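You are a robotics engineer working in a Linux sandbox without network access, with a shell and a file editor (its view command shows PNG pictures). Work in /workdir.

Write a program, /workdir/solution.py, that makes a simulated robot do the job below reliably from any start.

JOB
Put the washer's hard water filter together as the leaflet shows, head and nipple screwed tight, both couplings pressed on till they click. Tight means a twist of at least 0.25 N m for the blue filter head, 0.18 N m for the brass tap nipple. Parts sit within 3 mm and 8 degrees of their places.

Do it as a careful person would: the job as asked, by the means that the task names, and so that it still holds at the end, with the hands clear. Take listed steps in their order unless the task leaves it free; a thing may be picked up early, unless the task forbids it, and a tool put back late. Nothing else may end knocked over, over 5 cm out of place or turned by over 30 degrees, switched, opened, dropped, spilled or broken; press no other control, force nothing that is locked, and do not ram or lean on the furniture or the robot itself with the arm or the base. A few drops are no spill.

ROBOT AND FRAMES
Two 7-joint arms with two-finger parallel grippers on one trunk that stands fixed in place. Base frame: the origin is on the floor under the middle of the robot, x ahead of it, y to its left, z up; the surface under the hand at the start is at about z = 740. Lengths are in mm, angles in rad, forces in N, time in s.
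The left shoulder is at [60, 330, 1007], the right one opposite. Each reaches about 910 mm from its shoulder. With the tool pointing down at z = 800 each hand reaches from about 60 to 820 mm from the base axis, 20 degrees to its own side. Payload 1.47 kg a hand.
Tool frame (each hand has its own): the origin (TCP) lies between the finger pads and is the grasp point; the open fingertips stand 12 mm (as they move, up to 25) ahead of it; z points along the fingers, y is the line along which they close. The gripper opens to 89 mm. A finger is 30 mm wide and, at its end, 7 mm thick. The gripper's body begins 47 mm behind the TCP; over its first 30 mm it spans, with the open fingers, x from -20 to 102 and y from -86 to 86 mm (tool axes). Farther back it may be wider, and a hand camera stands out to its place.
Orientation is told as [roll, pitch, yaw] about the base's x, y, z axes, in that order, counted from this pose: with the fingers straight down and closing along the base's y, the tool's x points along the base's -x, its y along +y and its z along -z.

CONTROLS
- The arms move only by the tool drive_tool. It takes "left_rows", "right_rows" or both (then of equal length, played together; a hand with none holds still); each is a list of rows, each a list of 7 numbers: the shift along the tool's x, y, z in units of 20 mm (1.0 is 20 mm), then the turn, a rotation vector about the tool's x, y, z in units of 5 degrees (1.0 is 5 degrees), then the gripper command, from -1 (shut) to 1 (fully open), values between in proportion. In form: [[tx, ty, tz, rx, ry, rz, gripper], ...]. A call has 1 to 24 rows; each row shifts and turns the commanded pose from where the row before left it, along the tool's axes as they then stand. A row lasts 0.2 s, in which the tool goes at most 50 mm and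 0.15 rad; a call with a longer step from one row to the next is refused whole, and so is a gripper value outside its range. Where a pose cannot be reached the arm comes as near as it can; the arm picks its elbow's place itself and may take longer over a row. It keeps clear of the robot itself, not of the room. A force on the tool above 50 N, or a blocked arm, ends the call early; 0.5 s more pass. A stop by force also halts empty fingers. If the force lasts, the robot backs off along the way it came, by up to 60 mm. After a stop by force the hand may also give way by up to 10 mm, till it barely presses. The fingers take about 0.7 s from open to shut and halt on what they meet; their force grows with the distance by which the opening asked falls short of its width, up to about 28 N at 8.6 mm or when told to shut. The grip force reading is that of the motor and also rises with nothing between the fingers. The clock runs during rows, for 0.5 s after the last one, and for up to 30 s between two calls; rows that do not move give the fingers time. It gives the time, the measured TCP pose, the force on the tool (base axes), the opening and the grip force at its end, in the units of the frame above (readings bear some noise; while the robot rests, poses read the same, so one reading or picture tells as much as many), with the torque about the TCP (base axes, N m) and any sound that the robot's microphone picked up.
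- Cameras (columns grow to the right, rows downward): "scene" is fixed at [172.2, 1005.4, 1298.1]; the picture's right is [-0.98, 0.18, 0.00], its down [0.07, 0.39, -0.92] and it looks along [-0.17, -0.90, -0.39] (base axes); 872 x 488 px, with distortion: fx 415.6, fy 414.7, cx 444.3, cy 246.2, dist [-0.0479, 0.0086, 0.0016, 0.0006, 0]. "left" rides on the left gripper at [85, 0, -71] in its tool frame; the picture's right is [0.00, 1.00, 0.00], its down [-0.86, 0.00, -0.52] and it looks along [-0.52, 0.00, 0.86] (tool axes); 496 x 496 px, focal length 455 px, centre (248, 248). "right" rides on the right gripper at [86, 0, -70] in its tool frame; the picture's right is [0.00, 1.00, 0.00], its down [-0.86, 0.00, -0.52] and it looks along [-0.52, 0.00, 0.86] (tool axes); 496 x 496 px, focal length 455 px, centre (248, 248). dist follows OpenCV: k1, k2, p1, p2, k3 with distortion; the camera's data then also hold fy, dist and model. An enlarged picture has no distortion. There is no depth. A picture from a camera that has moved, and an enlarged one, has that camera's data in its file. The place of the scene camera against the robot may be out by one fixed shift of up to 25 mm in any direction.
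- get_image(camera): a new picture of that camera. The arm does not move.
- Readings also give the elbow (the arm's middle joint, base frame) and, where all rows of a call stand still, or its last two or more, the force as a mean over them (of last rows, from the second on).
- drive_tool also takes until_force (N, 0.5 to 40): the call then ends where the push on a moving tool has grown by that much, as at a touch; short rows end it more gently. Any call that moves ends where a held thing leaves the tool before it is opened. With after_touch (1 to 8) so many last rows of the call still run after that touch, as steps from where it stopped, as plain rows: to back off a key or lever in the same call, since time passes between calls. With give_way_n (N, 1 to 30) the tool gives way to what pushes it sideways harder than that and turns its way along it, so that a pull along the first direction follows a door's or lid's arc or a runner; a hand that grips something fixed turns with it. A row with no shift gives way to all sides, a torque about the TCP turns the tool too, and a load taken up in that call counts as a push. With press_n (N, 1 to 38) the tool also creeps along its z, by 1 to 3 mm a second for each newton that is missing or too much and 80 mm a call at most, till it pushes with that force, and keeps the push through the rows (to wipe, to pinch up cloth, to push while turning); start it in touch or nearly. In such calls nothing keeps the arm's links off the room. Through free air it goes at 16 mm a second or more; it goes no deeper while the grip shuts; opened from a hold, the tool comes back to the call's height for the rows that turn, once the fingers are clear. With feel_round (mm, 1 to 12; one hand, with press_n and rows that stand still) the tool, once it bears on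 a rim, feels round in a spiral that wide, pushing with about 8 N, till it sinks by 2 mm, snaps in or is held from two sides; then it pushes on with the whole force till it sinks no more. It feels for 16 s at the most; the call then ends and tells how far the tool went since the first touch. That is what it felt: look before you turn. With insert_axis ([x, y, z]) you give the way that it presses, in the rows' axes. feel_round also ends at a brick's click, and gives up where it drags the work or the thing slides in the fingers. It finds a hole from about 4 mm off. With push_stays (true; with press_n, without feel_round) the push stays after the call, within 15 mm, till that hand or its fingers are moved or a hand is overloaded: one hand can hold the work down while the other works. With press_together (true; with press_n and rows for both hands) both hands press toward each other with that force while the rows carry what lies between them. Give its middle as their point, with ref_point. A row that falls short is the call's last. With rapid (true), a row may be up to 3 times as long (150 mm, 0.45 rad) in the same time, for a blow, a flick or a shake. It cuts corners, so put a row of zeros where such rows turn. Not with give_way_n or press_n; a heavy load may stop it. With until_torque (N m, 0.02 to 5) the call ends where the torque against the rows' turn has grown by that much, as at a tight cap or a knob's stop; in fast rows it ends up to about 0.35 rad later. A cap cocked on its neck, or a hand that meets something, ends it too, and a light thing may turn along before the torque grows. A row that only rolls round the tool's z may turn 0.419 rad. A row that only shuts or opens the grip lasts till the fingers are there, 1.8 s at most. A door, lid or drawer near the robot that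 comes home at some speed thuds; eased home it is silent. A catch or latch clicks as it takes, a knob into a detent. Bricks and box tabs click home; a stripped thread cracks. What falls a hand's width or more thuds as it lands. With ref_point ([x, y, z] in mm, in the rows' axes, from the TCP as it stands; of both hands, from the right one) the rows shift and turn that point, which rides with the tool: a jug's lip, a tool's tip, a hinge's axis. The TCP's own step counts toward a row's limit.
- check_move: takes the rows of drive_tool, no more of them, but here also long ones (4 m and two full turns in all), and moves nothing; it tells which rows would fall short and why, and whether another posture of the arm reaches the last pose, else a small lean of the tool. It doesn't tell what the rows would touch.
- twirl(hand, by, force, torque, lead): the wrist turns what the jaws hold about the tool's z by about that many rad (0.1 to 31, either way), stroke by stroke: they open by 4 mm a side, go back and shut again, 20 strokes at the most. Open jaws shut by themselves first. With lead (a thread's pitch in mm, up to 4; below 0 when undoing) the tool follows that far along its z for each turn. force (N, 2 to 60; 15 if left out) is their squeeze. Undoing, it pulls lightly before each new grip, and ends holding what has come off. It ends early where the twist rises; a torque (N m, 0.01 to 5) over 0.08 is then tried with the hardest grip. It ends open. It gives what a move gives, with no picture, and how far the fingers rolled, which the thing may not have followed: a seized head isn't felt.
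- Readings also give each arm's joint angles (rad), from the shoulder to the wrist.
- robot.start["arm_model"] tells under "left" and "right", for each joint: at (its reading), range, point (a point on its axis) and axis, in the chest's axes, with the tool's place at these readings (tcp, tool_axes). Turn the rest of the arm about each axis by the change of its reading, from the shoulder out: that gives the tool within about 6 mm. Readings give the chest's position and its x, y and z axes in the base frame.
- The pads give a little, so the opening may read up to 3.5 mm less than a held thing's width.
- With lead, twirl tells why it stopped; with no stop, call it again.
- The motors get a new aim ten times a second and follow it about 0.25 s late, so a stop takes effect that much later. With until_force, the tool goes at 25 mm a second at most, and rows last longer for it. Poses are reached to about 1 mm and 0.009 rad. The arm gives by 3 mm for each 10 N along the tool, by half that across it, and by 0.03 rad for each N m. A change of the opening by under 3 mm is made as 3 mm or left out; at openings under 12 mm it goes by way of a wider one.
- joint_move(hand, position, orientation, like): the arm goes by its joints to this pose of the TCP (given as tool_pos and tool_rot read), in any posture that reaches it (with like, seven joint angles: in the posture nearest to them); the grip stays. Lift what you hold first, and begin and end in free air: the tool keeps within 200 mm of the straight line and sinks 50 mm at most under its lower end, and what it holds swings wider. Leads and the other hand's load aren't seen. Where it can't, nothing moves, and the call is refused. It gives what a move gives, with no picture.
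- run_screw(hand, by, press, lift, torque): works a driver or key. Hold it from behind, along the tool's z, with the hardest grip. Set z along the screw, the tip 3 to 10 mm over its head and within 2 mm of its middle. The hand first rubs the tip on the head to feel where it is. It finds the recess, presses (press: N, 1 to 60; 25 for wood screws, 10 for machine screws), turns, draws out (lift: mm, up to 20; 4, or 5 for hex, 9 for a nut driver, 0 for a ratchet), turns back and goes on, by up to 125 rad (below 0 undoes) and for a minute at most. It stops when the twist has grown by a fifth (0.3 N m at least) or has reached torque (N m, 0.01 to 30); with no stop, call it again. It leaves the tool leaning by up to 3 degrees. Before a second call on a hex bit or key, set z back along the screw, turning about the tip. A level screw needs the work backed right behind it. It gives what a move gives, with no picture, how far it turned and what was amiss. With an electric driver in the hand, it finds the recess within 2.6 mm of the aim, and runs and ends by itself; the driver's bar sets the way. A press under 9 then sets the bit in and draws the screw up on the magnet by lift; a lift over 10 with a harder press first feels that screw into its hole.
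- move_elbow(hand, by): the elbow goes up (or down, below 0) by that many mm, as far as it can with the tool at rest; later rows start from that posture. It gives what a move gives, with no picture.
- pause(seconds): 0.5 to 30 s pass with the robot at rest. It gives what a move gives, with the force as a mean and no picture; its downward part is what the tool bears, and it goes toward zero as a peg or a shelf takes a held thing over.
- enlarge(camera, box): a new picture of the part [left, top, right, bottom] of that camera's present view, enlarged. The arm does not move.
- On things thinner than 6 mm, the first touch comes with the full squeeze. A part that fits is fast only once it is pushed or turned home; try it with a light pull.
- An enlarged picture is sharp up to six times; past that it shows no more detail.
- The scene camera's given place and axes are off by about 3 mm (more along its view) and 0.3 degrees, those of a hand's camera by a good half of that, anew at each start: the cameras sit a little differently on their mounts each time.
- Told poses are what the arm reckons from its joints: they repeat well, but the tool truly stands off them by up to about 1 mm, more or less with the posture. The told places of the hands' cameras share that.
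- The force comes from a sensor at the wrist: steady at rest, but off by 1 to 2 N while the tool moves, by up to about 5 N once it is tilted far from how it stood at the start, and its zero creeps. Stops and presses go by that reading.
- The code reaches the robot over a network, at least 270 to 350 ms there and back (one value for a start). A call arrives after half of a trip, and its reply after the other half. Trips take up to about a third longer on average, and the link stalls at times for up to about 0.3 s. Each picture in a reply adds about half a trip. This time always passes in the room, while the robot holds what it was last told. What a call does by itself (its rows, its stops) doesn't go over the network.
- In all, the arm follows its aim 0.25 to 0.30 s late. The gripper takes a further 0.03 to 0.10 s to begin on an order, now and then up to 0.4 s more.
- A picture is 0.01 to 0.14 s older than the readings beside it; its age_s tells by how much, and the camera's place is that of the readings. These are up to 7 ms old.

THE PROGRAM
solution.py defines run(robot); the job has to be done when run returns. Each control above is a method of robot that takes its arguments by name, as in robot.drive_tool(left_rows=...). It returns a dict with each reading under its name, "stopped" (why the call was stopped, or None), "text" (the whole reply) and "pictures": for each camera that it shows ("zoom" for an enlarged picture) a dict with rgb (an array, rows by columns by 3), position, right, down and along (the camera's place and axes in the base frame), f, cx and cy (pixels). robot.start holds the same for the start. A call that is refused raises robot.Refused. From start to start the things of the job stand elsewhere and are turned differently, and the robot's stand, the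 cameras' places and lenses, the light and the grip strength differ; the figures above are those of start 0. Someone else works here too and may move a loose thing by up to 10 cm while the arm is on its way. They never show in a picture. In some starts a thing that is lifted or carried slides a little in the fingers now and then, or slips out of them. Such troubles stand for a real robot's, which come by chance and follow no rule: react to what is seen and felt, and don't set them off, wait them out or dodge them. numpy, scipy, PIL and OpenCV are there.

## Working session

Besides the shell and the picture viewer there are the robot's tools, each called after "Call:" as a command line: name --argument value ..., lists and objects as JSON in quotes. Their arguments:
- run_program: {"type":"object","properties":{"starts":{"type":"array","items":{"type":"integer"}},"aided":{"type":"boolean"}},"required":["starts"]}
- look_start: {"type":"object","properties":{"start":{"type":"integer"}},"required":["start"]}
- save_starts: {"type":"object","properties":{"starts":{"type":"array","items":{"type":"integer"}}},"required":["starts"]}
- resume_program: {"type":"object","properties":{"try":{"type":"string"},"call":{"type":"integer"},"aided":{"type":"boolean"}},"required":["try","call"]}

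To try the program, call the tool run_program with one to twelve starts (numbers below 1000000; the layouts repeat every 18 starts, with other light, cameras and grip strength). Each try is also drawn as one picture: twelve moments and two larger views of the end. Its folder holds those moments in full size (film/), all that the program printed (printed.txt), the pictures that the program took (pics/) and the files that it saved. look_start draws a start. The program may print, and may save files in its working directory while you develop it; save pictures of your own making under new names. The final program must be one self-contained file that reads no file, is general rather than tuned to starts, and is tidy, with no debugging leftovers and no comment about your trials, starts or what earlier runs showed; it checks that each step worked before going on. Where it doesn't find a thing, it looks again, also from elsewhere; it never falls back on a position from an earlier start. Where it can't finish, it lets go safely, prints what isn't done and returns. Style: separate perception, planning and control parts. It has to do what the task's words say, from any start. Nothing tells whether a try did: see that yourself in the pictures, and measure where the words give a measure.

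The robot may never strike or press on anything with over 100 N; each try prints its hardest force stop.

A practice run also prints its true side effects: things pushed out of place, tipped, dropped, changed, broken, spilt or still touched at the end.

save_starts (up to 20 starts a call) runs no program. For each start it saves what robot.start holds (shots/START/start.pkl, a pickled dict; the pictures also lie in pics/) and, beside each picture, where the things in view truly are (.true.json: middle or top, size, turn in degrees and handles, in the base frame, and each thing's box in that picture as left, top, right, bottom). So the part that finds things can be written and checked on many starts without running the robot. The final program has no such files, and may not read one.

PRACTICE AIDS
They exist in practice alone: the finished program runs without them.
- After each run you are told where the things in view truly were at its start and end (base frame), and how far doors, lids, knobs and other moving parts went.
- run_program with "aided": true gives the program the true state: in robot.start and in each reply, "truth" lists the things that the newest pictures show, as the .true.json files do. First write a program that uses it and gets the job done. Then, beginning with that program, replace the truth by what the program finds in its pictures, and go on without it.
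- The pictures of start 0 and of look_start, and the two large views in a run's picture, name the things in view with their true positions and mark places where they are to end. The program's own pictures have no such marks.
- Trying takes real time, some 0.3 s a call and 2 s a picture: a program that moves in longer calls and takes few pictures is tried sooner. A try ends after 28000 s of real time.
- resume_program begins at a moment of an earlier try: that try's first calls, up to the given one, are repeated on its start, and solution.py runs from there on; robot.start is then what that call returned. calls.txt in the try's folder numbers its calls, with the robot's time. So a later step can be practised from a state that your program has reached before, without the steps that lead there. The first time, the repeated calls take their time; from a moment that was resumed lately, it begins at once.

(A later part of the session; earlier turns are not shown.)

```bash
cd /workdir; sed -n 330,680p src/3_planning.py
```

```text
    return (corner_grasps if thing.capsized else side_grasps)(hand, thing, np.array(leans) * DEG)


def way_up(thing):
    """The leans at which to take a thing that isn't upright and the tilts at which to let it go, in degrees.

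    Let go aslant, a thing rights itself; a disc does so even from its edge. The head takes two turns from its top.
    """
    if not thing.capsized:
        return range(25, 61, 5), (6, 14)
    if thing.part is not HEAD:
        return (45, 64, 67), (70, 74)
    return ((10, 20, 30, 40), (132,)) if thing.tilt > 160 * DEG else ((30, 40, 50, 60), (36, 44))


def shifting_grasps(hand, thing):
    """All the grasps with which a thing could be carried as it rests."""
    if thing.upright:
        for lean in (0,) if thing.part is RING else (0, -10, 10, -20):
            yield from top_grasps(hand, thing, lean * DEG)
    if not (thing.upright or thing.capsized):
        for side in (0, -10, 10, -18, 18):
            yield from side_grasps(hand, thing, np.arange(-30, 31, 10) * DEG, side * DEG)
        yield from end_grasps(hand, thing, np.array([0, 10, 20, 30, 45, 60]) * DEG)
    elif thing.part is not RING:
        yield from corner_grasps(hand, thing, np.array([0, 30, 45, 60]) * DEG)


def cheapest(options, costs, what):
    if not len(options) or not np.isfinite(np.min(costs)):
        raise NoWay(f"no way to {what}")
    return options[int(np.argmin(costs))]


class Planner:
    """Chooses poses and routes that the arms reach and that keep clear of everything."""

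    def __init__(self, world, hands):
        self.world, self.hands = world, hands
        self.dead_ends = []  # hands and poses that have not worked

    def clearance(self, hand, angles, opening, poses=None, load=None, ignore=(), landing=False):
        """The least gap round hand, load and arm in each posture.

        Goal `poses` count on the other arm being parked. In a `landing` fingers and load may come to the table.
        """
        other = next(h for h in self.hands if h is not hand)
        places, frames = hand.arm.forward(angles)[:2]
        if poses is not None:
            places, frames = np.array([pose.p for pose in poses]), np.array([pose.R for pose in poses])
        fingers, body = hand_points(round(opening))
        carried = load.pose.apply(outline_points(load.part)) if load else np.zeros((0, 3))
        points = places[:, None] + np.vstack([body, fingers, carried]) @ frames.transpose(0, 2, 1)
        centres, radii = hand.arm.balls(angles)
        its_centres, its_radii = other.arm.balls(other.joints[None] if poses is None else other.arm.parked)
        between = np.linalg.norm(centres[:, :, None] - its_centres, axis=3) - radii[:, None] - its_radii
        centres, radii = centres[:, :-3], radii[:-3]
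        gaps = [points[:, :len(body) if landing else None, 2] - TABLE, self.world.room.clearance(points),
                centres[..., 2] - TABLE - radii, between.min(2) - ARMS_APART,
                ARM_GAP_WORTH * (self.world.room.clearance(centres) - radii)]
        lowest = points[..., 2].min(0)
        for x, y, radius, top in self.world.posts(ignore):
            low = points[:, lowest < top + 40]
            beside, above = np.hypot(low[..., 0] - x, low[..., 1] - y) - radius, low[..., 2] - top
            gaps.append(np.where((beside > 0) & (above > 0), np.hypot(beside, above), np.maximum(beside, above)))
            beside, above = np.hypot(centres[..., 0] - x, centres[..., 1] - y), np.maximum(centres[..., 2] - top, 0)
            gaps.append(np.hypot(beside, above) - radii - radius)
        return np.min([gap.min(1, initial=np.inf) for gap in gaps], 0)

    def rate(self, hand, poses, opening, least=3.0, **surroundings):
        """How awkward each pose is for the hand: inf where it is out of reach or has too little room."""
        angles, costs = hand.arm.solve(poses)
        places, frames = np.array([pose.p for pose in poses]), np.array([pose.R for pose in poses])
        costs += 6 * ramp(-hand.arm.side * places[:, 1], 180, 380) + 10 * ramp(angles[:, 0], 1.05, 1.3)
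        for end in (pose for its_hand, pose in self.dead_ends if its_hand is hand):
            costs += 25 * ((np.linalg.norm(places - end.p, axis=1) < 40) & (np.sum(frames * end.R, (1, 2)) > 2.6))
        some = np.flatnonzero(np.isfinite(costs))
        if len(some):
            gaps = self.clearance(hand, angles[some], opening, [poses[i] for i in some], **surroundings)
            costs[some] += np.where(gaps < least, np.inf, 12 * np.exp(-np.maximum(gaps, 0) / 11))
        return costs

    def rate_landings(self, hand, poses, opening, ignore=(), load=None):
        """As `rate`, for poses to which the hand comes along its fingers."""
        costs = self.rate(hand, poses, opening, ignore=ignore, load=load, landing=True)
        for distance, least in ((STANDOFF / 2, 3.0), (STANDOFF, 8.0)):
            some = np.flatnonzero(np.isfinite(costs))
            if len(some):
                standoffs = [backed_off(poses[i], distance) for i in some]
                costs[some] += 0.3 * self.rate(hand, standoffs, opening, least, ignore=ignore)
        return costs

    def ranked(self, grasps):
        """Those of the grasps that can be made, the easiest first."""
        rated = []
        for hand, opening in dict.fromkeys((grasp.hand, grasp.opening) for grasp in grasps):
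            own = [grasp for grasp in grasps if grasp.hand is hand and grasp.opening == opening]
            poses, ignore = [grasp.pose for grasp in own], [own[0].load.part] + [PROPS] * own[0].rough
            costs = self.rate_landings(hand, poses, opening, ignore)
            if own[0].rough:
                costs += self.rate(hand, poses, opening / 3, 1.0, ignore=ignore, landing=True)
            rated += [replace(g, cost=g.cost + c) for g, c in zip(own, costs) if np.isfinite(g.cost + c)]
        return sorted(rated, key=lambda grasp: grasp.cost)

    # Fitting parts

    def seatings(self, hand, step, load, width):
        """Tool poses that hold the load on the rim of its seat, and how awkward each is."""
        mouth = self.world.seat(step.part, step.mouth).pose
        depth = step.mouth - (step.home if step.clicks else step.lodged)
        poses = [mouth.rolled(heading) @ load.pose.inverse() for heading in HEADINGS]
        ignore = [step.part] if step.part is GREY_COUPLING else [step.part, BOWL]
        costs = self.rate(hand, [pose.shifted(-depth * UP) for pose in poses], width + 12, ignore=ignore, landing=True)
        costs += 0.3 * self.rate(hand, [pose.shifted(HOVER * UP) for pose in poses], width + 12, ignore=ignore)
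        over_all = max(HOVER, 210 - step.mouth) if YELLOW_COUPLING in self.world.fitted else HOVER
        return poses, costs + 0.5 * hand.arm.solve([pose.shifted(over_all * UP) for pose in poses])[1]

    def grasp_to_fit(self, thing, step):
        """The best grasp of an upright part with which it can also be fitted, or None."""
        grasps = []
        for hand, lean in product(self.hands, (0.0,) if thing.part is RING else LEANS):
            own = list(top_grasps(hand, thing, lean))
            onward = self.seatings(hand, step, own[0].load, thing.part.width)[1].min()
            grasps += [replace(grasp, cost=grasp.cost + onward) for grasp in own if np.isfinite(onward)]
        return next(iter(self.ranked(grasps)), None)

    def grasp_on_seat(self, step, seen):
        """The best grasp of a part on its seat."""
        grasps, costs = [], []
        for hand, lean in product(self.hands, LEANS if step.clicks else (0.0,)):
            own = list(slant_grasps(hand, seen, NECK_TOP) if step.part is RING else top_grasps(hand, seen, lean))
            ignore = [step.part] if step.part is GREY_COUPLING else [BOWL]
            ratings = self.rate_landings(hand, [grasp.pose for grasp in own], own[0].width + 12, ignore)
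            grasps += own
            costs += [grasp.cost + rating for grasp, rating in zip(own, ratings)]
        return cheapest(grasps, costs, f"take hold of the {step.part.name}")

    def fingertips_at(self, tips, opening, along):
        """A hand and its pose, pointing down, with the middle of its fingertips here and their line nearly this way."""
        poses = [fingers_at(tips, tool_axes(heading), opening) for heading in HEADINGS]
        askew = np.array([10 * abs(pose.R[:, 0] @ along) for pose in poses])
        costs = [self.rate_landings(hand, poses, opening, [BOWL]) + askew for hand in self.hands]
        return cheapest(list(product(self.hands, poses)), np.concatenate(costs), "reach the top of the filter")

    # Moving things about on the table

    def _places(self, spacing):
        places = np.array(list(product(np.arange(300, 680, spacing), np.arange(-420, 200, spacing), [TABLE])))
        return places[self.world.room.inset(places) > 55]

    def free_spots(self, hand, part, near, count):
        """Roomy places on the table that the hand reaches with ease, not too far from here."""
        places = self._places(20.0)
        room = self.world.room_at(places, [part])
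        reach = np.linalg.norm((places - hand.arm.shoulder)[:, :2], axis=1)
        costs = (0.06 * np.linalg.norm(places - near, axis=1) + 0.2 * np.maximum(np.abs(reach - 470) - 60, 0)
                 - np.minimum(room, 90) + 0.4 * np.maximum(170 - self.world.room.inset(places), 0))
        if BOWL in self.world.things:
            costs += 0.5 * np.maximum(190 - np.linalg.norm(places - self.world.things[BOWL].pose.p, axis=1), 0)
        spots = []
        for i in np.argsort(costs):
            wanted = room[i] > part.shape.radius + 20 and len(spots) < count
            if wanted and all(level_distance(places[i], spot) > 70 for spot in spots):
                spots.append(places[i])
        return spots

    def _landings(self, hand, load, opening, goals_for):
        goals, costs = goals_for(hand)
        poses = [goal.pose @ load.pose.inverse() for goal in goals]
        return goals, (costs + self.rate_landings(hand, poses, opening, [load.part], load) if goals else costs)

    def _best_move(self, grasps, goals_for, what):
        """The best of the grasps for reaching one of the goals, which `goals_for` lists with their costs."""
        goals_for = lru_cache(goals_for)
        costs = [grasp.cost + self._landings(grasp.hand, grasp.load, grasp.opening, goals_for)[1].min(initial=np.inf)
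                 for grasp in grasps]
        return cheapest([replace(grasp, cost=cost) for grasp, cost in zip(grasps, costs)], costs, what), goals_for

    def landing(self, hand, goals_for):
        """The best of the goals for what the hand holds, as it holds it."""
        goals, costs = self._landings(hand, hand.load, hand.opening + 18, goals_for)
        return cheapest(goals, costs, f"put the {hand.load.part.name} down")

    def _resting_goals(self, hand, part, near, tilts):
        ways = list(product(enumerate(self.free_spots(hand, part, at_height(near, TABLE), 5)), HEADINGS[::2], tilts))
        return ([resting(part, spot, heading, tilt) for (_, spot), heading, tilt in ways],
                np.array([0.5 * rank + 8 * abs(tilt - tilts[0]) for (rank, _), _, tilt in ways]))

    def stand_up(self, thing):
        """How to take a thing that isn't upright and turn it toward its foot."""
        leans, tilts = way_up(thing)
        grasps = self.ranked([grasp for hand in self.hands for grasp in righting_grasps(hand, thing, leans)])
        best_of_each_lean = {(grasp.hand, round(grasp.pose.R[2, 0], 2)): grasp for grasp in reversed(grasps)}
        return self._best_move(sorted(best_of_each_lean.values(), key=attrgetter("cost"))[:10],
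                               lambda hand: self._resting_goals(hand, thing.part, thing.middle, np.array(tilts) * DEG),
                               f"stand the {thing.part.name} up")

    def shift(self, thing):
        """How to bring a thing, as it rests, to where there is more room to handle it."""
        def goals_for(hand):
            goals, costs = self._resting_goals(hand, thing.part, MIDFIELD, (0.0 if thing.upright else thing.tilt,))
            if goals and not thing.upright:
                onward = [next(righting_grasps(hand, goal, way_up(thing)[0][-2:])) for goal in goals]
                costs = costs + self.rate_landings(hand, [g.pose for g in onward], onward[0].opening, [thing.part])
            return goals, costs

        grasps = self.ranked([grasp for hand in self.hands for grasp in shifting_grasps(hand, thing)])
        return self._best_move(grasps[:4], goals_for, f"shift the {thing.part.name}")

    def pluck(self, thing):
        """How to take a part off what it lies on or against, and put it on the bare table."""
        part, floor = thing.part, self.world.floor_under(thing)
        ways = [slant_grasps(hand, thing, REST_HEIGHT) if part is RING else rough_grasps(hand, thing, floor)
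                for hand in self.hands]
        tilts = (0.0, thing.tilt) if part is RING else (thing.tilt,)
        return self._best_move(self.ranked([grasp for grasps in ways for grasp in grasps])[:4],
                               lambda hand: self._resting_goals(hand, part, thing.middle, tilts),
                               f"get at the {part.name}")

    def prepare(self, thing):
        """How to make a thing fit to be taken: stand it up if need be and if that is easy enough, else shift it."""
        if self.world.perched(thing):
            return self.pluck(thing)
        moves, costs = [], []
        for plan, detour in ((self.stand_up, 0.0), (self.shift, 14.0), (self.pluck, 70.0))[thing.upright:]:
            if min(costs, default=np.inf) > detour:
                with suppress(NoWay):
                    moves.append(plan(thing))
                    costs.append(moves[-1][0].cost + detour)
        return cheapest(moves, costs, f"handle the {thing.part.name}")

    def put_aside(self, hand):
        """Where to set down what the hand holds, if need be in another attitude than it is held in."""
        held = Thing(hand.load.part, hand.pose @ hand.load.pose)
        tilts = list(dict.fromkeys((0.0 if held.upright else held.tilt, 0.0, *held.part.lies_at, *held.part.lands_at)))
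        return self.landing(hand, lambda _: self._resting_goals(hand, held.part, held.middle, tilts))

    # The bowl's station

    @staticmethod
    def hold_pose(bowl):
        """Where the left hand pinches the base, leaning in over the spigot."""
        axes = tool_axes(heading_of(bowl.R[:, 0]), 37 * DEG)
        return fingers_at(bowl.apply([55.0, 0.0, 2.0]) - FINGER_HALF_WIDTH * axes[:, 0], axes, 2 * BASE_HALF_WIDTH)

    def rate_stations(self, bowls):
        """How awkward the job would be with the bowl at each of these poses."""
        left = self.hands[0]
        gone = [BOWL] + [step.part for step in LEAFLET[:4]] + [HEAD]
        costs = self.rate_landings(left, [self.hold_pose(bowl) for bowl in bowls], HOLD_OPENING, gone)
        costs += np.array([4 * abs(wrap(heading_of(bowl.R[:, 0]) - 80 * DEG)) ** 2 for bowl in bowls])
        for hand, height in zip(self.hands, (220.0, 290.0)):
            away = [heading_of(bowl.p - hand.arm.shoulder) for bowl in bowls]
            costs += hand.arm.solve([Pose(bowl.p + height * UP, tool_axes(h)) for bowl, h in zip(bowls, away)])[1]
            costs += [3 * ramp(level_distance(bowl.p, hand.arm.shoulder), 540, 660) for bowl in bowls]
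        axis, toe = (self.world.room_at(np.array([bowl.apply([x, 0, 0]) for bowl in bowls]), [BOWL]) for x in (0, 45))
        costs += 8 * ramp(axis, 105, 45) ** 2 + 2 * ramp(toe, 70, 40)
        return np.where(np.minimum(axis, toe) < 42, np.inf, costs)

    def move_to_station(self, elsewhere=False):
        """How to bring the bowl to where both hands can work on it; None if it is well placed and may stay."""
        bowl = self.world.things[BOWL]
        places = self._places(20.0)
        places = places[(self.world.room_at(places, [BOWL]) > 42) & (places[:, 1] > -220)]
        stations = [Pose(place, tilted(heading * DEG)) for place in places for heading in (55, 75, 95)]
        costs = self.rate_stations([bowl.pose] + stations)
        if elsewhere:
            costs[1:] += [20 * ramp(level_distance(station.p, bowl.pose.p), 170, 100) for station in stations]
        elif costs[0] < costs.min() + 3 and not bowl.propped:
            return None
        costs = costs[1:] + 0.004 * np.array([level_distance(station.p, bowl.pose.p) for station in stations])
        best = np.argsort(costs)[:25]
        higher = 24.0 if HEAD in self.world.fast else 0.0
        leans = (40, 50) if NIPPLE in self.world.fitted else (0, -8, 8, -25, 25)
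        grasps = self.ranked([grasp for hand, lean in product(self.hands, leans)
                              for grasp in top_grasps(hand, bowl, lean * DEG, higher)])
        goals = [Thing(BOWL, stations[i]) for i in best]
        return self._best_move(grasps[:14], lambda _: (goals, costs[best]), "move the bowl")

    def screwing_grip(self, hand, point):
        """The roll of a grip at this point on the filter from which the wrist turns freely both ways."""
        grips = [Pose(point, tool_axes(heading)) for heading in HEADINGS]
        costs = self.rate(hand, grips, 66, ignore=[BOWL]) + 2 * np.abs(hand.arm.solve(grips)[0][:, 6])
        return cheapest(grips, costs, "turn the part")

    # Looking and travelling

    def viewpoint(self, hands, target, distance, slope, heading):
        """A hand and its pose to see the target from this far, as nearly as may be from this side."""
        options, costs = [], []
        for hand in hands:
            mount = hand.lens.mount
            frames = [tool_axes(heading + offset, np.arccos(-mount.z[0]) - slope) for offset in HEADINGS]
            poses = [Pose(target - axes @ (mount.p + distance * mount.z), axes) for axes in frames]
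            options += [(hand, pose) for pose in poses]
            costs += list(self.rate(hand, poses, hand.opening, 20.0) + 6 * np.abs(wrap(HEADINGS)))
        return cheapest(options, costs, "get a view")

    def opposite_views(self, hand, point):
        """Four poses over a point: from two opposite sides, each near and far."""
        rounds = [[Pose(point + UP * height, tool_axes(heading + side)) for side, height in
                   ((0, 110), (0, 35), (np.pi, 35), (np.pi, 110))] for heading in HEADINGS]
        costs = self.rate(hand, sum(rounds, []), hand.opening, 10.0).reshape(-1, 4).sum(1)
        return cheapest(rounds, costs, "look at the bowl from both sides")

    def _leg_is_clear(self, hand, start, end):
        """Whether the straight way between two postures has room, and more of it far from its ends."""
        angles = np.linspace(start, end, 8 + int(12 * np.abs(end - start).max()))
        places, frames = hand.arm.forward(angles)[:2]
        astray = np.linalg.norm(np.cross(places - places[0], unit(places[-1] - places[0])), axis=1).max()
        if astray > 180 or places[:, 2].min() < min(places[[0, -1], 2]) - 40:
            return False
        gaps = self.clearance(hand, angles, hand.opening, load=hand.load, ignore=[hand.load.part] if hand.load else ())
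        sweep = level_distance(places[0], places[-1]) + 100 * np.linalg.norm(turn_between(frames[0], frames[-1]))
        growth = np.linspace(0, 0.1 * sweep, len(gaps))
        return (gaps >= np.minimum(np.minimum(gaps[0] + growth, gaps[-1] + growth[::-1]) - 3, 22)).all()

    def routes(self, hand, goal, height):
        """Clear routes that cross over at this height or more, the shortest first, as lists of (pose, angles)."""
        def above(pose):
            outward = at_height(pose.p - hand.arm.shoulder, 0.0)
            ways = [UP, UP - 0.45 * unit(outward)][:1 + (np.linalg.norm(outward) > 590)]
            rises = [z - pose.p[2] for z in CROSSING_HEIGHTS if z > pose.p[2] + 10 and z >= height]
            return [pose.shifted(way * rise) for rise in rises for way in ways]

        def length(way):
            return (0.4 + np.linalg.norm(np.diff(angles[list(way)], axis=0), axis=1)).sum()

        side = hand.arm.side
        hubs = [Pose(np.array([x, y * side, 1060.0]), tool_axes(heading))
                for x, y in ((300, 365), (520, 340), (430, 200), (450, 0))
                for heading in (heading_of(hand.pose.R[:, 0]), heading_of(goal.R[:, 0]), -0.3 * side)]
        poses, stages = [hand.pose, goal], []
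        for stage, needless in ((above(hand.pose), hand.pose.p[2] + 10 >= height), (hubs, True),
                                (above(goal), goal.p[2] + 10 >= height)):
            stages.append([()] * bool(needless) + [(len(poses) + i,) for i in range(len(stage))])
            poses += stage
        angles, costs = hand.arm.solve(poses)
        angles[0], costs[0] = hand.joints, 0.0
        ways = [(0, *sum(stops, ()), 1) for stops in product(*stages)]
        ways = [way for way in ways if np.isfinite(costs[list(way)]).all()]
        is_clear = lru_cache(None)(lambda start, end: self._leg_is_clear(hand, angles[start], angles[end]))
        for way in sorted(ways, key=length):
            if is_clear(*way[-2:]) and all(is_clear(*leg) for leg in zip(way, way[1:])):
                yield [(poses[i], angles[i]) for i in way[1:]]
```

```bash
cd /workdir; sed -n 1,340p src/4_control.py
```

```text
# =====================================================================================
# Control
# =====================================================================================

FULLY_OPEN, NARROWEST = 89.0, 4.5
TOUCH, PROD, NUDGE, PRESS = 3.5, 8.0, 12.0, 38.0  # N
BOWL_WEIGHT = 2.4  # N, with what is in it
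SNUG = 3.6  # how far the ring is drawn back against the neck
SIGHT_BIAS = 0.7  # a held part sits this much nearer the camera than it seems to, against a seat farther off


class Refusal(Trouble):
    """The robot would not make a move."""


class Link:
    """The line to the robot; it keeps the newest readings and counts the clicks that are heard."""

    def __init__(self, robot):
        self.robot, self.reading, self.clicks = robot, robot.start, 0

    def call(self, control, **arguments):
        try:
            reply = getattr(self.robot, control)(**arguments)
        except self.robot.Refused as refusal:
            raise Refusal(f"{control} was refused: {refusal}") from None
        if "left_tool_pos" in reply:
            self.reading = reply
        self.clicks += any(sound in reply["text"] for sound in ("click", "snap"))
        return reply


class Hand:
    """One arm with its gripper and camera. `aim` is the commanded pose, `load` what it holds."""

    def __init__(self, link, side):
        self.link, self.side = link, side
        start = link.reading
        chest = Pose(np.array(start["chest position"], float), np.transpose(start["chest axes"]))
        self.arm = Arm(start["arm_model"][side], chest)
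        self.lens = Lens(start["pictures"][side], self.pose)
        self.aim, self.asked = self.pose, min(self.opening, FULLY_OPEN)
        self.load = None
        self.steadying = False

    def _read(self, name):
        return np.array(self.link.reading[f"{self.side}_{name}"], float)

    @property
    def pose(self):
        return Pose(self._read("tool_pos"), Rotation.from_euler("xyz", self._read("tool_rot")).as_matrix() @ TOOL_DOWN)

    @property
    def opening(self):
        return float(self._read("opening"))

    @property
    def joints(self):
        return self._read("joint angles")

    @property
    def load_height(self):
        return float((self.pose @ self.load.pose).p[2] - TABLE)

    def view(self, focus, radius=None, past_load=True):
        """A picture: the whole view, or an enlargement of a ball round the focus."""
        if radius is None:
            picture = self.link.call("get_image", camera=self.side)["pictures"][self.side]
        else:
            box = self.lens.box_round(self.pose, focus, radius)
            picture = self.link.call("enlarge", camera=self.side, box=box)["pictures"]["zoom"]
        if self.lens.cast is None:
            self.lens.learn_cast(picture)
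        view = View(picture, self.lens, self.pose, self.opening, focus)
        if self.load and past_load:
            view.cover((view.tool @ self.load.pose).apply(outline_points(self.load.part)), 1.5)
        return view

    def weigh(self):
        """The downward pull on the wrist."""
        self.link.call("pause", seconds=0.5)
        return -float(self._read("wrist_force")[2])

    @property
    def slack(self):
        """Whether the fingers have closed in as far as they were asked to."""
        return self.opening < self.asked + 1.5

    def _check_load(self):
        if self.load and self.slack:
            raise Trouble(f"the {self.load.part.name} has slipped")

    def follow(self, poses, **guards):
        """Go through the poses, one row each; return the robot's replies."""
        replies = []
        for first in range(0, len(poses), 24):
            batch = poses[first:first + 24]
            steps = [start.inverse() @ end for start, end in zip([self.aim, *batch], batch)]
            rows = [[*map(float, step.p / 20), *map(float, turn_between(np.eye(3), step.R) / (5 * DEG)),
                     float(2 * self.asked / FULLY_OPEN - 1)] for step in steps]
            replies.append(self.link.call("drive_tool", **{f"{self.side}_rows": rows}, **guards))
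            strayed = np.linalg.norm(self.pose.p - batch[-1].p) > 3 and "until_force" not in guards
            self.aim = self.pose if replies[-1]["stopped"] or strayed else batch[-1]
            self._check_load()
            if replies[-1]["stopped"]:
                break
        return replies

    @staticmethod
    def line(start, goal, step):
        rotation = turn_between(start.R, goal.R)
        count = int(max(np.linalg.norm(goal.p - start.p) / step, np.linalg.norm(rotation) / 0.14)) + 1
        shares = np.arange(1, count + 1) / count
        return [Pose(start.p + share * (goal.p - start.p), turn(share * rotation) @ start.R) for share in shares]

    def slide(self, goal, step=20.0):
        """Go straight to the goal, through free air."""
        stopped = self.follow(self.line(self.aim, goal, step))[-1]["stopped"]
        if stopped:
            raise Trouble(stopped)

    def withdraw(self):
        self.slide(backed_off(self.aim), 12.0)

    def feel(self, goal, slow=10.0, force=TOUCH):
        """Go straight toward the goal, the last stretch slowly; tell whether something was touched."""
        way = goal.p - self.aim.p
        brink = goal.shifted(-unit(way) * slow)
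        quick = self.line(self.aim, brink, 10.0) if np.linalg.norm(way) > slow + 2 else []
        poses = quick + (self.line(brink if quick else self.aim, goal, 1.3) if slow or not quick else [])
        return bool(self.follow(poses, until_force=force)[-1]["stopped"])

    def trim(self, goal):
        """Go to the goal and take up what the arm falls short of it by; tell whether the way was free."""
        if self.feel(goal, 0.0, 6.0):
            return False
        short = goal.p - self.pose.p
        if np.linalg.norm(short[:2]) > 0.25:
            self.slide(self.aim.shifted(short))
        return True

    def swing(self, goal, angles):
        """Go to the goal by the joints."""
        reply = self.link.call("joint_move", hand=self.side, position=goal.p.tolist(), like=angles.tolist(),
                               orientation=Rotation.from_matrix(goal.R @ TOOL_DOWN).as_euler("xyz").tolist())
        self.aim = self.pose if reply["stopped"] else goal
        self._check_load()
        if reply["stopped"]:
            raise Trouble(reply["stopped"])

    def twirl(self, twist, pitch):
        """Screw down what stands between the fingers, by a good turn; tell whether it is tight."""
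        reply = self.link.call("twirl", hand=self.side, by=8.0, force=20, torque=twist, lead=pitch)
        self.aim, self.asked = self.pose, min(self.opening, FULLY_OPEN)
        return "rose to the torque" in reply["text"]

    def open_to(self, width):
        if abs(width - self.asked) > 1:
            self.asked = float(np.clip(width, 0, FULLY_OPEN))
            self.follow([self.aim])

    def close_on(self, width):
        """Squeeze something this wide; tell whether it is there."""
        self.open_to(max(width - 11, NARROWEST))
        return max(width - 4.5, self.asked + 1.5) < self.opening < width + 3.5

    def let_go(self, width):
        self.load = None
        self.open_to(width)


class Mover:
    """Takes the hands about the room."""

    def __init__(self, planner):
        self.planner, self.hands = planner, planner.hands

    def _go(self, hand, goal):
        if np.linalg.norm(goal.p - hand.pose.p) < 2 and np.linalg.norm(turn_between(hand.pose.R, goal.R)) < 0.03:
            return
        for height in (TABLE, *CROSSING_HEIGHTS[1:]):
            for route in islice(self.planner.routes(hand, goal, height), 3):
                with suppress(Refusal):
                    for pose, angles in route:
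                        hand.swing(pose, angles)
                    return
        self.planner.dead_ends.append((hand, goal))
        raise NoWay(f"no clear way for the {hand.side} hand")

    def park(self, hand):
        self._go(hand, hand.arm.parking)

    def travel(self, hand, goal):
        """Take a hand to the goal, with the other one out of the way unless it is needed."""
        other = next(h for h in self.hands if h is not hand)
        if not other.steadying:
            try:
                self.park(other)
            except NoWay:
                self.park(hand)
                self.park(other)
        self._go(hand, goal)


class Scout:
    """Points the cameras at things and keeps the world up to date with what they show."""

    SURVEY = ((500, 130, 185), (480, -130, 175), (440, -410, 150), (660, -300, 165))

    def __init__(self, world, mover):
        self.world, self.mover, self.hands = world, mover, mover.hands
        self.sides = cycle((70 * DEG, 100 * DEG, 50 * DEG))
        self.hard_to_see = set()

    def _take_up(self, hands, target, distance, slope, heading):
        """Bring one of the hands to where its camera looks at the target."""
        hand, pose = self.mover.planner.viewpoint(hands, target, distance, slope, heading)
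        if not hand.load:
            hand.open_to(FULLY_OPEN)
        self.mover.travel(hand, pose)
        return hand

    def _view_from(self, target, distance, slope, heading):
        hand = self._take_up(self.hands[:1] if target[1] > 60 else self.hands[1:], target, distance, slope, heading)
        return hand, hand.view(target)

    def _recognise(self, hand, view, wanted, known=(), fallen=False):
        """Look closely at each spot, known things apart, that might be a wanted part; keep each one's best sighting."""
        things = self.world.things
        loose = [step.part for step in LEAFLET if step.part not in self.world.fitted]
        for thing in known:
            bare_base = thing.part is BOWL and not {HEAD, RING} & {*wanted}  # the other parts show well on it
            for piece in convex_pieces(thing.part)[:-1 if bare_base else None]:
                view.cover(thing.pose.apply(piece))

        def vacant(place):
            taken = [*known, *(thing for thing in things.values() if thing.part in wanted and thing.match > SURE_MATCH)]
            return self.world.room.holds(place) and all(level_distance(place, other.middle) > 22 for other in taken)

        guesses = [guess for part in wanted for guess in detect(view, part, vacant, fallen)]
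        visited = []
        for guess in sorted(guesses, key=BY_MATCH, reverse=True):
            needed = things[guess.part].match - 0.1 if guess.part in things else 0.3
            looked_at = any(level_distance(guess.middle, place) < 20 for place in visited)
            if guess.match < needed or looked_at or not vacant(guess.middle):
                continue
            visited.append(guess.middle)
            best = identify(hand.view(guess.middle, 95 if guess.part is BOWL else 48), guess, loose, fallen)
            if best.part in wanted and best.match > (things[best.part].match if best.part in things else GOOD_MATCH):
                things[best.part] = best

    def survey(self):
        """Look over the whole table."""
        for x, y, heading in self.SURVEY:
            hand, view = self._view_from(np.array([x, y, TABLE]), 560, 66 * DEG, heading * DEG)
            self.world.room.add(view)
            self._recognise(hand, view, [BOWL] + [step.part for step in LEAFLET])
        if not self.world.things:
            raise Trouble("none of the parts is to be seen")
        room = self.world.room
        room.measure(self.world.things.values())
        self.world.things = {part: thing for part, thing in self.world.things.items() if room.holds(thing.middle)}

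    def search(self, part):
        """Look for a part whose place isn't known, and tell whether it is found.

        It is sought where it was, then everywhere, at last also in the places of things that it may have knocked away.
        """
        things = self.world.things
        if part in things:
            return True
        lookouts = [(self.world.last_seen[part], 400, 70, 180)] if part in self.world.last_seen else []
        lookouts += [((x, y), 560, 66, heading) for x, y, heading in self.SURVEY]
        lookouts += [(self.world.spigot.middle, 330, 65, things[BOWL].heading / DEG)] if BOWL in things else []
        lookouts += [((x, y), 430, 60, 180 - np.sign(y) * 60) for x in (380, 620) for y in (-380, -130, 130)]
        for looks, (place, distance, slope, heading) in enumerate(lookouts):
            known = [things[other] for other in things.keys() - {part} if other is BOWL or looks <= len(self.SURVEY)]
            with suppress(Trouble):
                hand, view = self._view_from(at_height(place, TABLE), distance, slope * DEG, heading * DEG)
                self._recognise(hand, view, [part], known, fallen=True)
            if part in things and (things[part].match > SURE_MATCH or looks >= len(self.SURVEY)):
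                self.world.make_way_for(things[part])
                return True
        return False

    def locate(self, part):
        if not self.search(part):
            raise Trouble(f"the {part.name} is nowhere to be seen")
        return self.world.things[part]

    def confirm(self, hand, part):
        """Look at a part from where the hand is; it has to be about where it was."""
        thing = self.world.things[part]
        focus, radius = (thing.pose.apply([15, 0, 35]), 85) if part is BOWL else (thing.middle, part.shape.radius + 28)
        seen = recheck(hand.view(focus, radius), thing)
        if seen.match < (0.28 if level_distance(seen.middle, thing.middle) < 5 else GOOD_MATCH):
            self.world.forget(part)
            raise Trouble(f"the {part.name} is not where it was")
        self.world.things[part] = seen
        return seen

    def sight_landmark(self, hand, part=None):
        """Measure where the seat for this part is, and put the bowl there."""
        for again in (False, True):
            if again or part is GREY_COUPLING:
                self.confirm(hand, BOWL)
            landmark = self.world.landmark(part)
            view = hand.view(landmark.middle, landmark.part.shape.radius + 14)
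            seen = fit_landmark(view, landmark)
            if seen.match > 0.42:
                self.world.shift_bowl(seen.pose.p - landmark.pose.p)
                return view, seen
        raise Hidden(f"the {landmark.part.name} does not show clearly")

    def sight_load(self, hand):
        """Measure how the held part sits between the fingers; if that fails, it is to be gripped anew, once."""
        held = Thing(hand.load.part, hand.pose @ hand.load.pose)
        seen = fit_in_hand(hand.view(held.middle, held.part.shape.radius + 20, past_load=False), hand.load)
        if seen.match > POOR_MATCH:
            hand.load = seen
        elif held.part not in self.hard_to_see:
            self.hard_to_see.add(held.part)
            raise Trouble(f"the {held.part.name} does not show clearly in the hand")

    def calibrate(self, hand):
        """Learn how the hand's camera truly sits, from opposite views of the top of the filter."""
        if hand.lens.calibrated:
            return
        landmark = self.world.landmark()
        top = landmark.pose.p + UP * (landmark.part.shape.height + 16)
        hand.open_to(FULLY_OPEN)
        sightings = []
        for pose in self.mover.planner.opposite_views(hand, top):
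            self.mover.travel(hand, pose)
            if not sightings:
                self.confirm(hand, BOWL)
            view, seen = self.sight_landmark(hand)
            sightings.append((view, seen.middle))
        hand.lens.calibrate(sightings)
        if not hand.lens.calibrated:
```

```bash
cd /workdir; sed -n 340,670p src/4_control.py; cat src/5_job.py
```

```text
        if not hand.lens.calibrated:
            raise Trouble("the views of the bowl do not agree")

    def _nearest_hand(self, point):
        return min(self.hands, key=lambda hand: np.linalg.norm(hand.pose.p - point))

    def peer_in(self, step):
        """Look into a part's hollow from above; tell whether the part shows, and whether it sticks out."""
        self.locate(BOWL)
        mouth = self.world.seat(step.part, step.mouth).pose.p
        hand = self._nearest_hand(mouth)
        self._take_up([hand], mouth, 190, 62 * DEG, heading_of(hand.pose.R[:, 0]))
        try:
            self.sight_landmark(hand)
        except Hidden:
            return True, True
        home, mouth = (self.world.seat(step.part, height) for height in (step.home, step.mouth))
        view = hand.view((home.middle + mouth.pose.p) / 2, (step.mouth - step.home) / 3 + 25)
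        rim = mouth.pose.apply(Solid.around(13.0, 0.0, HEADINGS))
        on_rim = step.part is WASHER and paint_share(view, rim, RED) > 0.14
        return on_rim or (shows_ribs if step.part is STRAINER else shows_paint)(view, home), on_rim

    def inspect(self, step):
        """The part as it sits on its seat, seen from the side; each look is from another side than the last."""
        bowl = self.locate(BOWL)
        seat = self.world.seat(step.part, (step.home + step.mouth) / 2)
        hand = self._nearest_hand(seat.middle)
        self._take_up([hand], (seat.middle + bowl.middle) / 2, 260, 35 * DEG, bowl.heading + next(self.sides))
        if level_distance(self.confirm(hand, BOWL).pose.p, bowl.pose.p) > 6 or step.part is not GREY_COUPLING:
            seat = self.world.seat(step.part, (step.home + step.mouth) / 2)
        shape = step.part.shape
        view = hand.view(seat.middle, (step.mouth - step.home + shape.height) / 3 + shape.radius + 8)
        if step.part is RING:
            return fit_ring(view, self.world.seat(RING, step.home))
        return fit_height(view, seat, step.home - 3, step.mouth + 4)


class Worker:
    """Handles the parts: takes, sets down, seats, screws and presses them."""

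    SEARCH = np.array([(0, 0), (-1.1, 0), (1.1, 0), (0, 1.1), (0, -1.1), (2.3, 0), (-2.2, 0), (0, 0)])

    def __init__(self, world, mover, scout):
        self.world, self.mover, self.scout, self.planner = world, mover, scout, mover.planner
        self.left, self.right = mover.hands

    def _close_in(self, hand, pose, width, part):
        """From the standoff, come in along the fingers and grip."""
        hand.slide(backed_off(pose, STANDOFF - 15))
        barred = hand.feel(pose, 5.0, 5.0) and np.linalg.norm(hand.pose.p - pose.p) > 2
        if barred or not hand.close_on(width):
            self.planner.dead_ends.append((hand, pose))
            raise Trouble(f"the fingers {'met something on their way to' if barred else 'missed'} the {part.name}")

    def _grope(self, hand, pose, part):
        """From the standoff, come in as far as there is room and grip whatever width the part offers."""
        hand.slide(backed_off(pose, STANDOFF - 15))
        if hand.feel(pose, 20.0):
            hand.slide(backed_off(hand.pose, 0.7 + finger_reach() - finger_reach(hand.opening)))
        hand.open_to(NARROWEST)
        if hand.slack:
            self.planner.dead_ends.append((hand, pose))
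            raise Trouble(f"the fingers missed the {part.name}")

    @staticmethod
    def _adjusted(grasp, believed, seen):
        """The grasp's pose for the thing as it was last seen. A perched one shows only how far it is to the side."""
        shift, swivel = seen.middle - believed.middle, wrap(seen.heading - believed.heading)
        if grasp.rough and level_distance(seen.middle, believed.middle) < 18:
            return grasp.pose.shifted(shift @ grasp.pose.R[:, 1] * grasp.pose.R[:, 1])
        if np.linalg.norm(shift) > 9 or max(abs(swivel), abs(seen.tilt - believed.tilt)) > 10 * DEG:
            raise Replan
        if seen.part is BOWL:
            return seen.pose @ grasp.load.pose.inverse()
        return Pose(at_height(seen.middle, believed.middle[2]), tilted(swivel)) @ grasp.pose.shifted(-believed.middle)

    def take(self, grasp):
        """Make the grasp, after a close look, and lift the thing a little."""
        hand, part = grasp.hand, grasp.load.part
        believed = self.world.things[part]
        hand.open_to(min(hand.asked, grasp.opening))
        self.mover.travel(hand, backed_off(grasp.pose))
        hand.open_to(grasp.opening)
        seen = self.scout.confirm(hand, part)
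        pose = self._adjusted(grasp, believed, seen)
        if grasp.rough:
            self._grope(hand, pose, part)
        else:
            self._close_in(hand, pose, grasp.width, part)
        if part is RING and seen.raised and self.world.rest is None:
            self.world.rest = seen.middle
        short = hand.pose.inverse().apply(pose.p) * [part is not RING, 0, 1]
        hand.load = replace(grasp.load, pose=grasp.load.pose.shifted(short))
        if part is not BOWL:
            self.world.forget(part)
        hand.slide(hand.aim.shifted(UP * 28), 10.0)

    def set_down(self, hand, goal, leeway=np.inf):
        """Lower the load till it touches, which it may do too soon by the leeway, and let go."""
        pose = goal.pose @ hand.load.pose.inverse()
        self.mover.travel(hand, pose.shifted(UP * 28))
        hand.feel(pose.shifted(-UP * 6), 12.0)
        if hand.pose.p[2] > pose.p[2] + leeway:
            self.world.uneven += [(*post[:2], post[2] + 20, TABLE) for post in self.world.posts_of(goal)]
            raise Trouble(f"the {goal.part.name} met something where it was to stand")
        part, width = hand.load.part, hand.opening
        self.world.things[part] = come_to_rest(goal)
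        hand.let_go(width + (10 if part is RING else 18))
        hand.withdraw()

    def move(self, grasp, goals_for):
        """Take a thing and set it down at the best of the goals."""
        part = grasp.load.part
        leeway = 4.0 if part is BOWL and not self.world.things[BOWL].propped else 15.0
        self.take(grasp)
        if part is not BOWL and not grasp.rough:
            self.scout.sight_load(grasp.hand)
        self.set_down(grasp.hand, self.planner.landing(grasp.hand, goals_for), leeway)

    def _line_up(self, hand, step):
        """Wait over the seat, measure seat and load, and give the pose that puts one on the other."""
        for _ in range(3):
            poses, costs = self.planner.seatings(hand, step, hand.load, hand.opening)
            costs += [0.3 * np.linalg.norm(turn_between(hand.pose.R, pose.R)) for pose in poses]
            self.mover.travel(hand, cheapest(poses, costs, f"fit the {step.part.name}").shifted(HOVER * UP))
            self.scout.sight_landmark(hand, step.part)
            self.scout.sight_load(hand)
            axis = hand.pose.R @ hand.load.pose.z
            if angle_between(axis, UP) < 8 * DEG:
                axes = turn(np.cross(axis, UP) / np.sinc(angle_between(axis, UP) / np.pi)) @ hand.pose.R
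                return Pose(self.world.seat(step.part, step.mouth).pose.p - axes @ hand.load.pose.p, axes)
        raise Trouble(f"the {step.part.name} does not hang straight")

    @staticmethod
    def _lift_off(hand, unladen, height):
        """Lift the held part off its seat and tell whether it came; if the bowl hangs on, that is set down again."""
        hand.slide(hand.aim.shifted(UP * 7), 3.0)
        if hand.weigh() > unladen + 0.55 * BOWL_WEIGHT:
            hand.feel(hand.aim.shifted(-UP * 14), 99.0)
            return False
        hand.slide(hand.aim.shifted(UP * (height - hand.load_height)), 10.0)
        return True

    @staticmethod
    def _push(step, tries):
        """How hard to lower a part: a push on the rim would tip the washer; a tipped one takes a push to flatten."""
        if step.pitch:
            return TOUCH if tries < 2 else PROD
        return TOUCH if step.part is WASHER else NUDGE

    def _lower_in(self, hand, step):
        """Lower the held part into its seat, trying places round about if it meets the rim."""
        depth = step.mouth - step.lodged
        for tries, offset in enumerate(self.SEARCH - [0.0 if step.clicks else SIGHT_BIAS, 0.0]):
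            mouth = self._line_up(hand, step)
            unladen = hand.weigh()
            if hand.trim(mouth.shifted(mouth.R[:, :2] @ offset + 5 * UP)):
                hand.feel(hand.aim.shifted(-UP * (5 + depth + 2)), 99.0, self._push(step, tries))
            sunk = hand.load_height < step.lodged + 0.5 * depth + 0.2
            if sunk or not self._lift_off(hand, unladen, step.mouth + HOVER):
                return
        raise Trouble(f"the {step.part.name} does not go into its seat")

    def _hook_on(self, hand, step):
        """Hook the ring's far side over the neck, draw it snug so that the held side is clear, and tip that down."""
        mouth = self._line_up(hand, step)
        middle = mouth.apply(hand.load.pose.p)
        far = unit(at_height(middle - mouth.apply(UP * finger_reach(RING.width)), 0.0))
        hook = middle + RING_BORE * far

        def hooked(tilt, out, up):
            return Pose(hook + out * far + up * UP, turn(np.cross(UP, far) * tilt * DEG)) @ mouth.shifted(-hook)

        if not hand.trim(hooked(12, 4.0, 6.0)):
            raise Trouble("the sealing ring met something over the neck")
        hand.feel(hooked(12, 4.0, -3.0), 99.0)
        hand.slide(hooked(12, -SNUG, -3.0), 1.5)
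        hand.follow([hooked(tilt, -SNUG, -3.0 - (12 - tilt) / 7) for tilt in range(11, 1, -1)], until_force=TOUCH)

    def _press_home(self, hand, step):
        """Press the held coupling down and ease off, till it clicks.

        The arm gives, so it aims below the seat; the bowl may slide a little under the push.
        """
        start, clicks = hand.pose, hand.link.clicks
        depth = hand.aim.p[2] - (hand.load_height - step.home + 17)
        for _ in range(3):
            hand.follow(hand.line(hand.aim, Pose(at_height(hand.aim.p, depth), hand.aim.R), 1.2), until_force=PRESS)
            hand.slide(hand.pose)
            if hand.link.clicks > clicks:
                self.world.fast.add(step.part)
                break
        self.world.shift_bowl(hand.pose.p - start.p)

    @staticmethod
    def _leave(hand):
        hand.let_go(hand.opening + 12)
        hand.withdraw()

    def seat(self, hand, step):
        """Put the held part on its seat, press it home if it is a coupling, and let go."""
        if step.part is RING:
            self._hook_on(hand, step)
        else:
            self._lower_in(hand, step)
        if step.clicks:
            self._press_home(hand, step)
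        elif step.drops_in:
            hand.slide(hand.pose.shifted(0.4 * UP))
        self.world.fitted[step.part] = step.lodged if step.pitch else step.home
        self._leave(hand)

    def _take_on_seat(self, grasp):
        hand = grasp.hand
        hand.open_to(grasp.width + 12)
        self.mover.travel(hand, backed_off(grasp.pose))
        unladen = hand.weigh()
        self._close_in(hand, grasp.pose, grasp.width, grasp.load.part)
        hand.load = grasp.load
        return hand, unladen

    def press_again(self, step, seen):
        """Take hold of a coupling on its seat and press it home."""
        hand, _ = self._take_on_seat(self.planner.grasp_on_seat(step, seen))
        self._press_home(hand, step)
        self._leave(hand)

    def take_off(self, step, seen):
        """Lift a part that sits askew off its seat and set it down on the table."""
        hand, unladen = self._take_on_seat(self.planner.grasp_on_seat(step, seen))
        if not self._lift_off(hand, unladen, step.mouth + 40):
            self._leave(hand)
            return
        del self.world.fitted[step.part]
        self.world.fast.discard(step.part)
        self.scout.sight_load(hand)
        self.set_down(hand, self.planner.put_aside(hand))

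    def _reach_down(self, height, opening, along=np.zeros(3)):
        """Lower the fingertips over the filter to this height, pushing down what is in their way."""
        hand, pose = self.planner.fingertips_at(self.world.seat(ROD, height).pose.p, opening, along)
        self.scout.calibrate(hand)
        hand.open_to(opening)
        self.mover.travel(hand, backed_off(pose))
        with suppress(Hidden):
            self.scout.sight_landmark(hand)
        if hand.trim(backed_off(fingers_at(self.world.seat(ROD, height).pose.p, pose.R, opening), 20.0)):
            hand.feel(backed_off(hand.aim, -20.0), 99.0, NUDGE)
        return hand

    def tamp(self, step):
        """Push a part that sticks out of its hollow down to the rim."""
        self._reach_down(step.mouth + 1, 13.0).withdraw()

    def smooth_down(self, step, ring):
        """With a finger on either side of the neck, push a ring that is wedged aslant down to its flange."""
        self._reach_down(step.home + RING.shape.height + 1, 2 * NECK_RADIUS + 3, level(ring.heading)).withdraw()

    def steady_bowl(self):
        """Pinch the base with the left hand."""
        hand = self.left
        pose = self.planner.hold_pose(self.world.things[BOWL].pose)
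        if not np.isfinite(self.planner.rate_landings(hand, [pose], HOLD_OPENING, [BOWL])[0]):
            raise Trouble("no way to hold the base")
        hand.open_to(HOLD_OPENING)
        self.mover.travel(hand, backed_off(pose))
        self._close_in(hand, self.planner.hold_pose(self.scout.confirm(hand, BOWL).pose), 2 * BASE_HALF_WIDTH, BOWL)
        hand.steadying = True

    def free_bowl(self):
        self.left.open_to(HOLD_OPENING)
        self.left.steadying = False
        self.left.withdraw()

    def screw(self, step):
        """With the base held, turn the part down its thread till it is tight."""
        hand, part = self.right, step.part

        def grip_point(height):
            return self.world.seat(part, height + part.tips + finger_reach(part.width)).pose.p

        self.steady_bowl()
        height = self.world.fitted[part]
        hand.open_to(part.width + 12)
        start = self.planner.screwing_grip(hand, grip_point(height))
        self.mover.travel(hand, backed_off(start))
        self.scout.sight_landmark(hand)
        self._close_in(hand, Pose(grip_point(height), start.R), part.width, part)
        for _ in range(6):
            if hand.twirl(step.twist, step.pitch):
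                self.world.fast.add(part)
                break
            height = max(height - step.pitch * 8.0 / (2 * np.pi), step.home)
            hand.slide(Pose(grip_point(height), tool_axes(heading_of(hand.pose.R[:, 0]))))
        self.world.fitted[part] = step.home
        hand.open_to(part.width + 12)
        hand.withdraw()
        self.mover.park(hand)
        self.free_bowl()

    def make_safe(self):
        """After a mishap: get the hands away from things, and put down what they still hold."""
        for hand in (self.right, self.left):
            if hand.load:
                load, slack, hand.load = hand.load, hand.slack, None
                self.world.last_seen[load.part] = hand.pose.p
                if slack:
                    hand.open_to(0)
                if hand.opening > 3:
                    hand.load = load
                elif load.part is BOWL:
                    self.world.forget(BOWL)
            elif hand.pose.p[2] < TABLE + 220:
                hand.open_to(hand.opening + 12)
            hand.steadying = False
            if hand.pose.p[2] < TABLE + 220:
                hand.feel(backed_off(hand.aim, 55), 0.0, 15.0)
        self.unload()

    def unload(self):
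        for hand in (self.right, self.left):
            if hand.load:
                self.scout.locate(BOWL)
                self.set_down(hand, self.planner.put_aside(hand))


# =====================================================================================
# The job
# =====================================================================================


class Job:
    """Works through the leaflet, checking each step and trying it again if need be."""

    TRIES = 12

    def __init__(self, robot):
        link = Link(robot)
        self.world = World()
        self.planner = Planner(self.world, (Hand(link, "left"), Hand(link, "right")))
        self.mover = Mover(self.planner)
        self.scout = Scout(self.world, self.mover)
        self.worker = Worker(self.world, self.mover, self.scout)
        self.done = []
        self.fetches = Counter()

    def persist(self, action, *arguments):
        """Do something, making things safe and starting it anew after each mishap."""
        tries = 0.0
        while tries < self.TRIES:
            try:
                return action(*arguments)
            except Replan:
                tries += 0.3
            except Trouble as trouble:
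                tries += 1.0
                print(f"Trying again: {trouble}.")
                self.tidy(self.worker.make_safe)
        raise Trouble("too many tries")

    @staticmethod
    def tidy(action, *arguments):
        try:
            action(*arguments)
        except Trouble as trouble:
            print(f"While clearing up: {trouble}.")

    def station_bowl(self):
        """See to it that the bowl stands where both hands can work on it."""
        bowl = self.scout.locate(BOWL)
        moved = self.world.station is None or level_distance(self.world.spigot.middle, self.world.station) > 15
        if bowl.propped or moved and NIPPLE not in self.world.fast:
            move = self.planner.move_to_station()
            if move:
                self.worker.move(*move)
            self.world.station = self.world.spigot.middle

    def make_room(self, part):
        """Take the bowl away from a part that may lie against it."""
        base = self.world.things[BOWL].pose.apply([20, 0, 0])
        if not self.scout.search(part) or level_distance(self.world.things[part].middle, base) < 110:
            self.worker.move(*self.planner.move_to_station(elsewhere=True))
            self.world.last_seen[part] = base

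    def find(self, step):
        """Make sure that the part is known to be on the table, or on its seat, where it may have fallen."""
        part = step.part
        self.fetches[part] += 1
        if self.fetches[part] % 3 == 0:
            self.make_room(part)
        if not self.scout.search(part):
            if not (self.scout.peer_in(step)[0] if step.drops_in else self.scout.inspect(step).match > FAIR_MATCH):
                raise Trouble(f"the {part.name} is nowhere to be seen")
            self.world.fitted[part] = step.lodged

    def fetch(self, step):
        """Get the part into a hand, upright; stand it up or shift it first if it needs that."""
        for _ in range(4):
            thing = self.scout.locate(step.part)
            grasp = self.planner.grasp_to_fit(thing, step) if thing.upright and not self.world.perched(thing) else None
            if grasp:
                self.scout.calibrate(grasp.hand)
                self.worker.take(grasp)
                return grasp.hand
            try:
                move = self.planner.prepare(thing)
            except NoWay:
                self.world.forget(step.part)
                raise
            self.worker.move(*move)
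        raise Trouble(f"the {step.part.name} does not stay upright")

    def missing(self, part):
        """A part is not on its seat: take note of it and have the step done anew."""
        del self.world.fitted[part]
        raise Trouble(f"the {part.name} is not on its seat")

    def settle_in(self, step):
        """See to it that a part which drops into a hollow has done so."""
        for _ in range(4):
            shows, sticks_out = self.scout.peer_in(step)
            if not shows and self.scout.search(step.part):
                self.missing(step.part)
            if not sticks_out:
                return
            self.worker.tamp(step)
        raise Trouble(f"the {step.part.name} does not drop in")

    def work_home(self, step):
        """Screw or press a part on its seat till it is fast and is seen to be home.

        A coupling whose click went unheard counts as fast once further presses no longer move it.
        """
        part = step.part
        for turns in range(4):
            seen = self.scout.inspect(step)
            if seen.match < FAIR_MATCH:
                seen = self.scout.inspect(step)
            if seen.match < FAIR_MATCH:
                self.missing(part)
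            height = self.world.fitted[part] = max(seen.pose.p[2] - TABLE, step.home)
            fast = part is RING or part in self.world.fast or step.clicks and turns > 1
            if fast and height < step.home + (5.5 if step.clicks else 3) and seen.tilt < 8 * DEG:
                return
            if seen.tilt > 27 * DEG or turns and (part is RING or step.pitch and height > step.lodged - 2):
                self.worker.take_off(step, seen)
                raise Trouble(f"the {part.name} sat askew")
            if part is RING:
                self.worker.smooth_down(step, seen)
            elif step.pitch:
                self.station_bowl()
                self.worker.screw(step)
            else:
                self.worker.press_again(step, seen)
        raise Trouble(f"the {part.name} does not go home")

    def fit(self, step):
        """One step of the leaflet: put the part on its seat, work it home and see that it is."""
        part = step.part
        self.worker.unload()
        if self.scout.locate(BOWL).propped:
            self.station_bowl()
        if part not in self.world.fitted:
            self.find(step)
        if part not in self.world.fitted:
            self.station_bowl()
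            self.scout.calibrate(self.worker.right)
            self.worker.seat(self.fetch(step), step)
        if step.drops_in:
            self.settle_in(step)
        else:
            self.work_home(step)
        self.world.fitted[part] = step.home

    def run(self):
        try:
            self.persist(self.scout.survey)
            for step in LEAFLET[len(self.done):]:
                self.persist(self.fit, step)
                self.done.append(step)
        except Trouble as trouble:
            print(f"Giving up: {trouble}.")
        for hand in self.planner.hands:
            self.tidy(self.mover.park, hand)
        undone = [step.part.name for step in LEAFLET if step not in self.done]
        print(f"Not fitted: {', '.join(undone)}." if undone else "The filter is put together.")


def run(robot):
    Job(robot).run()
```

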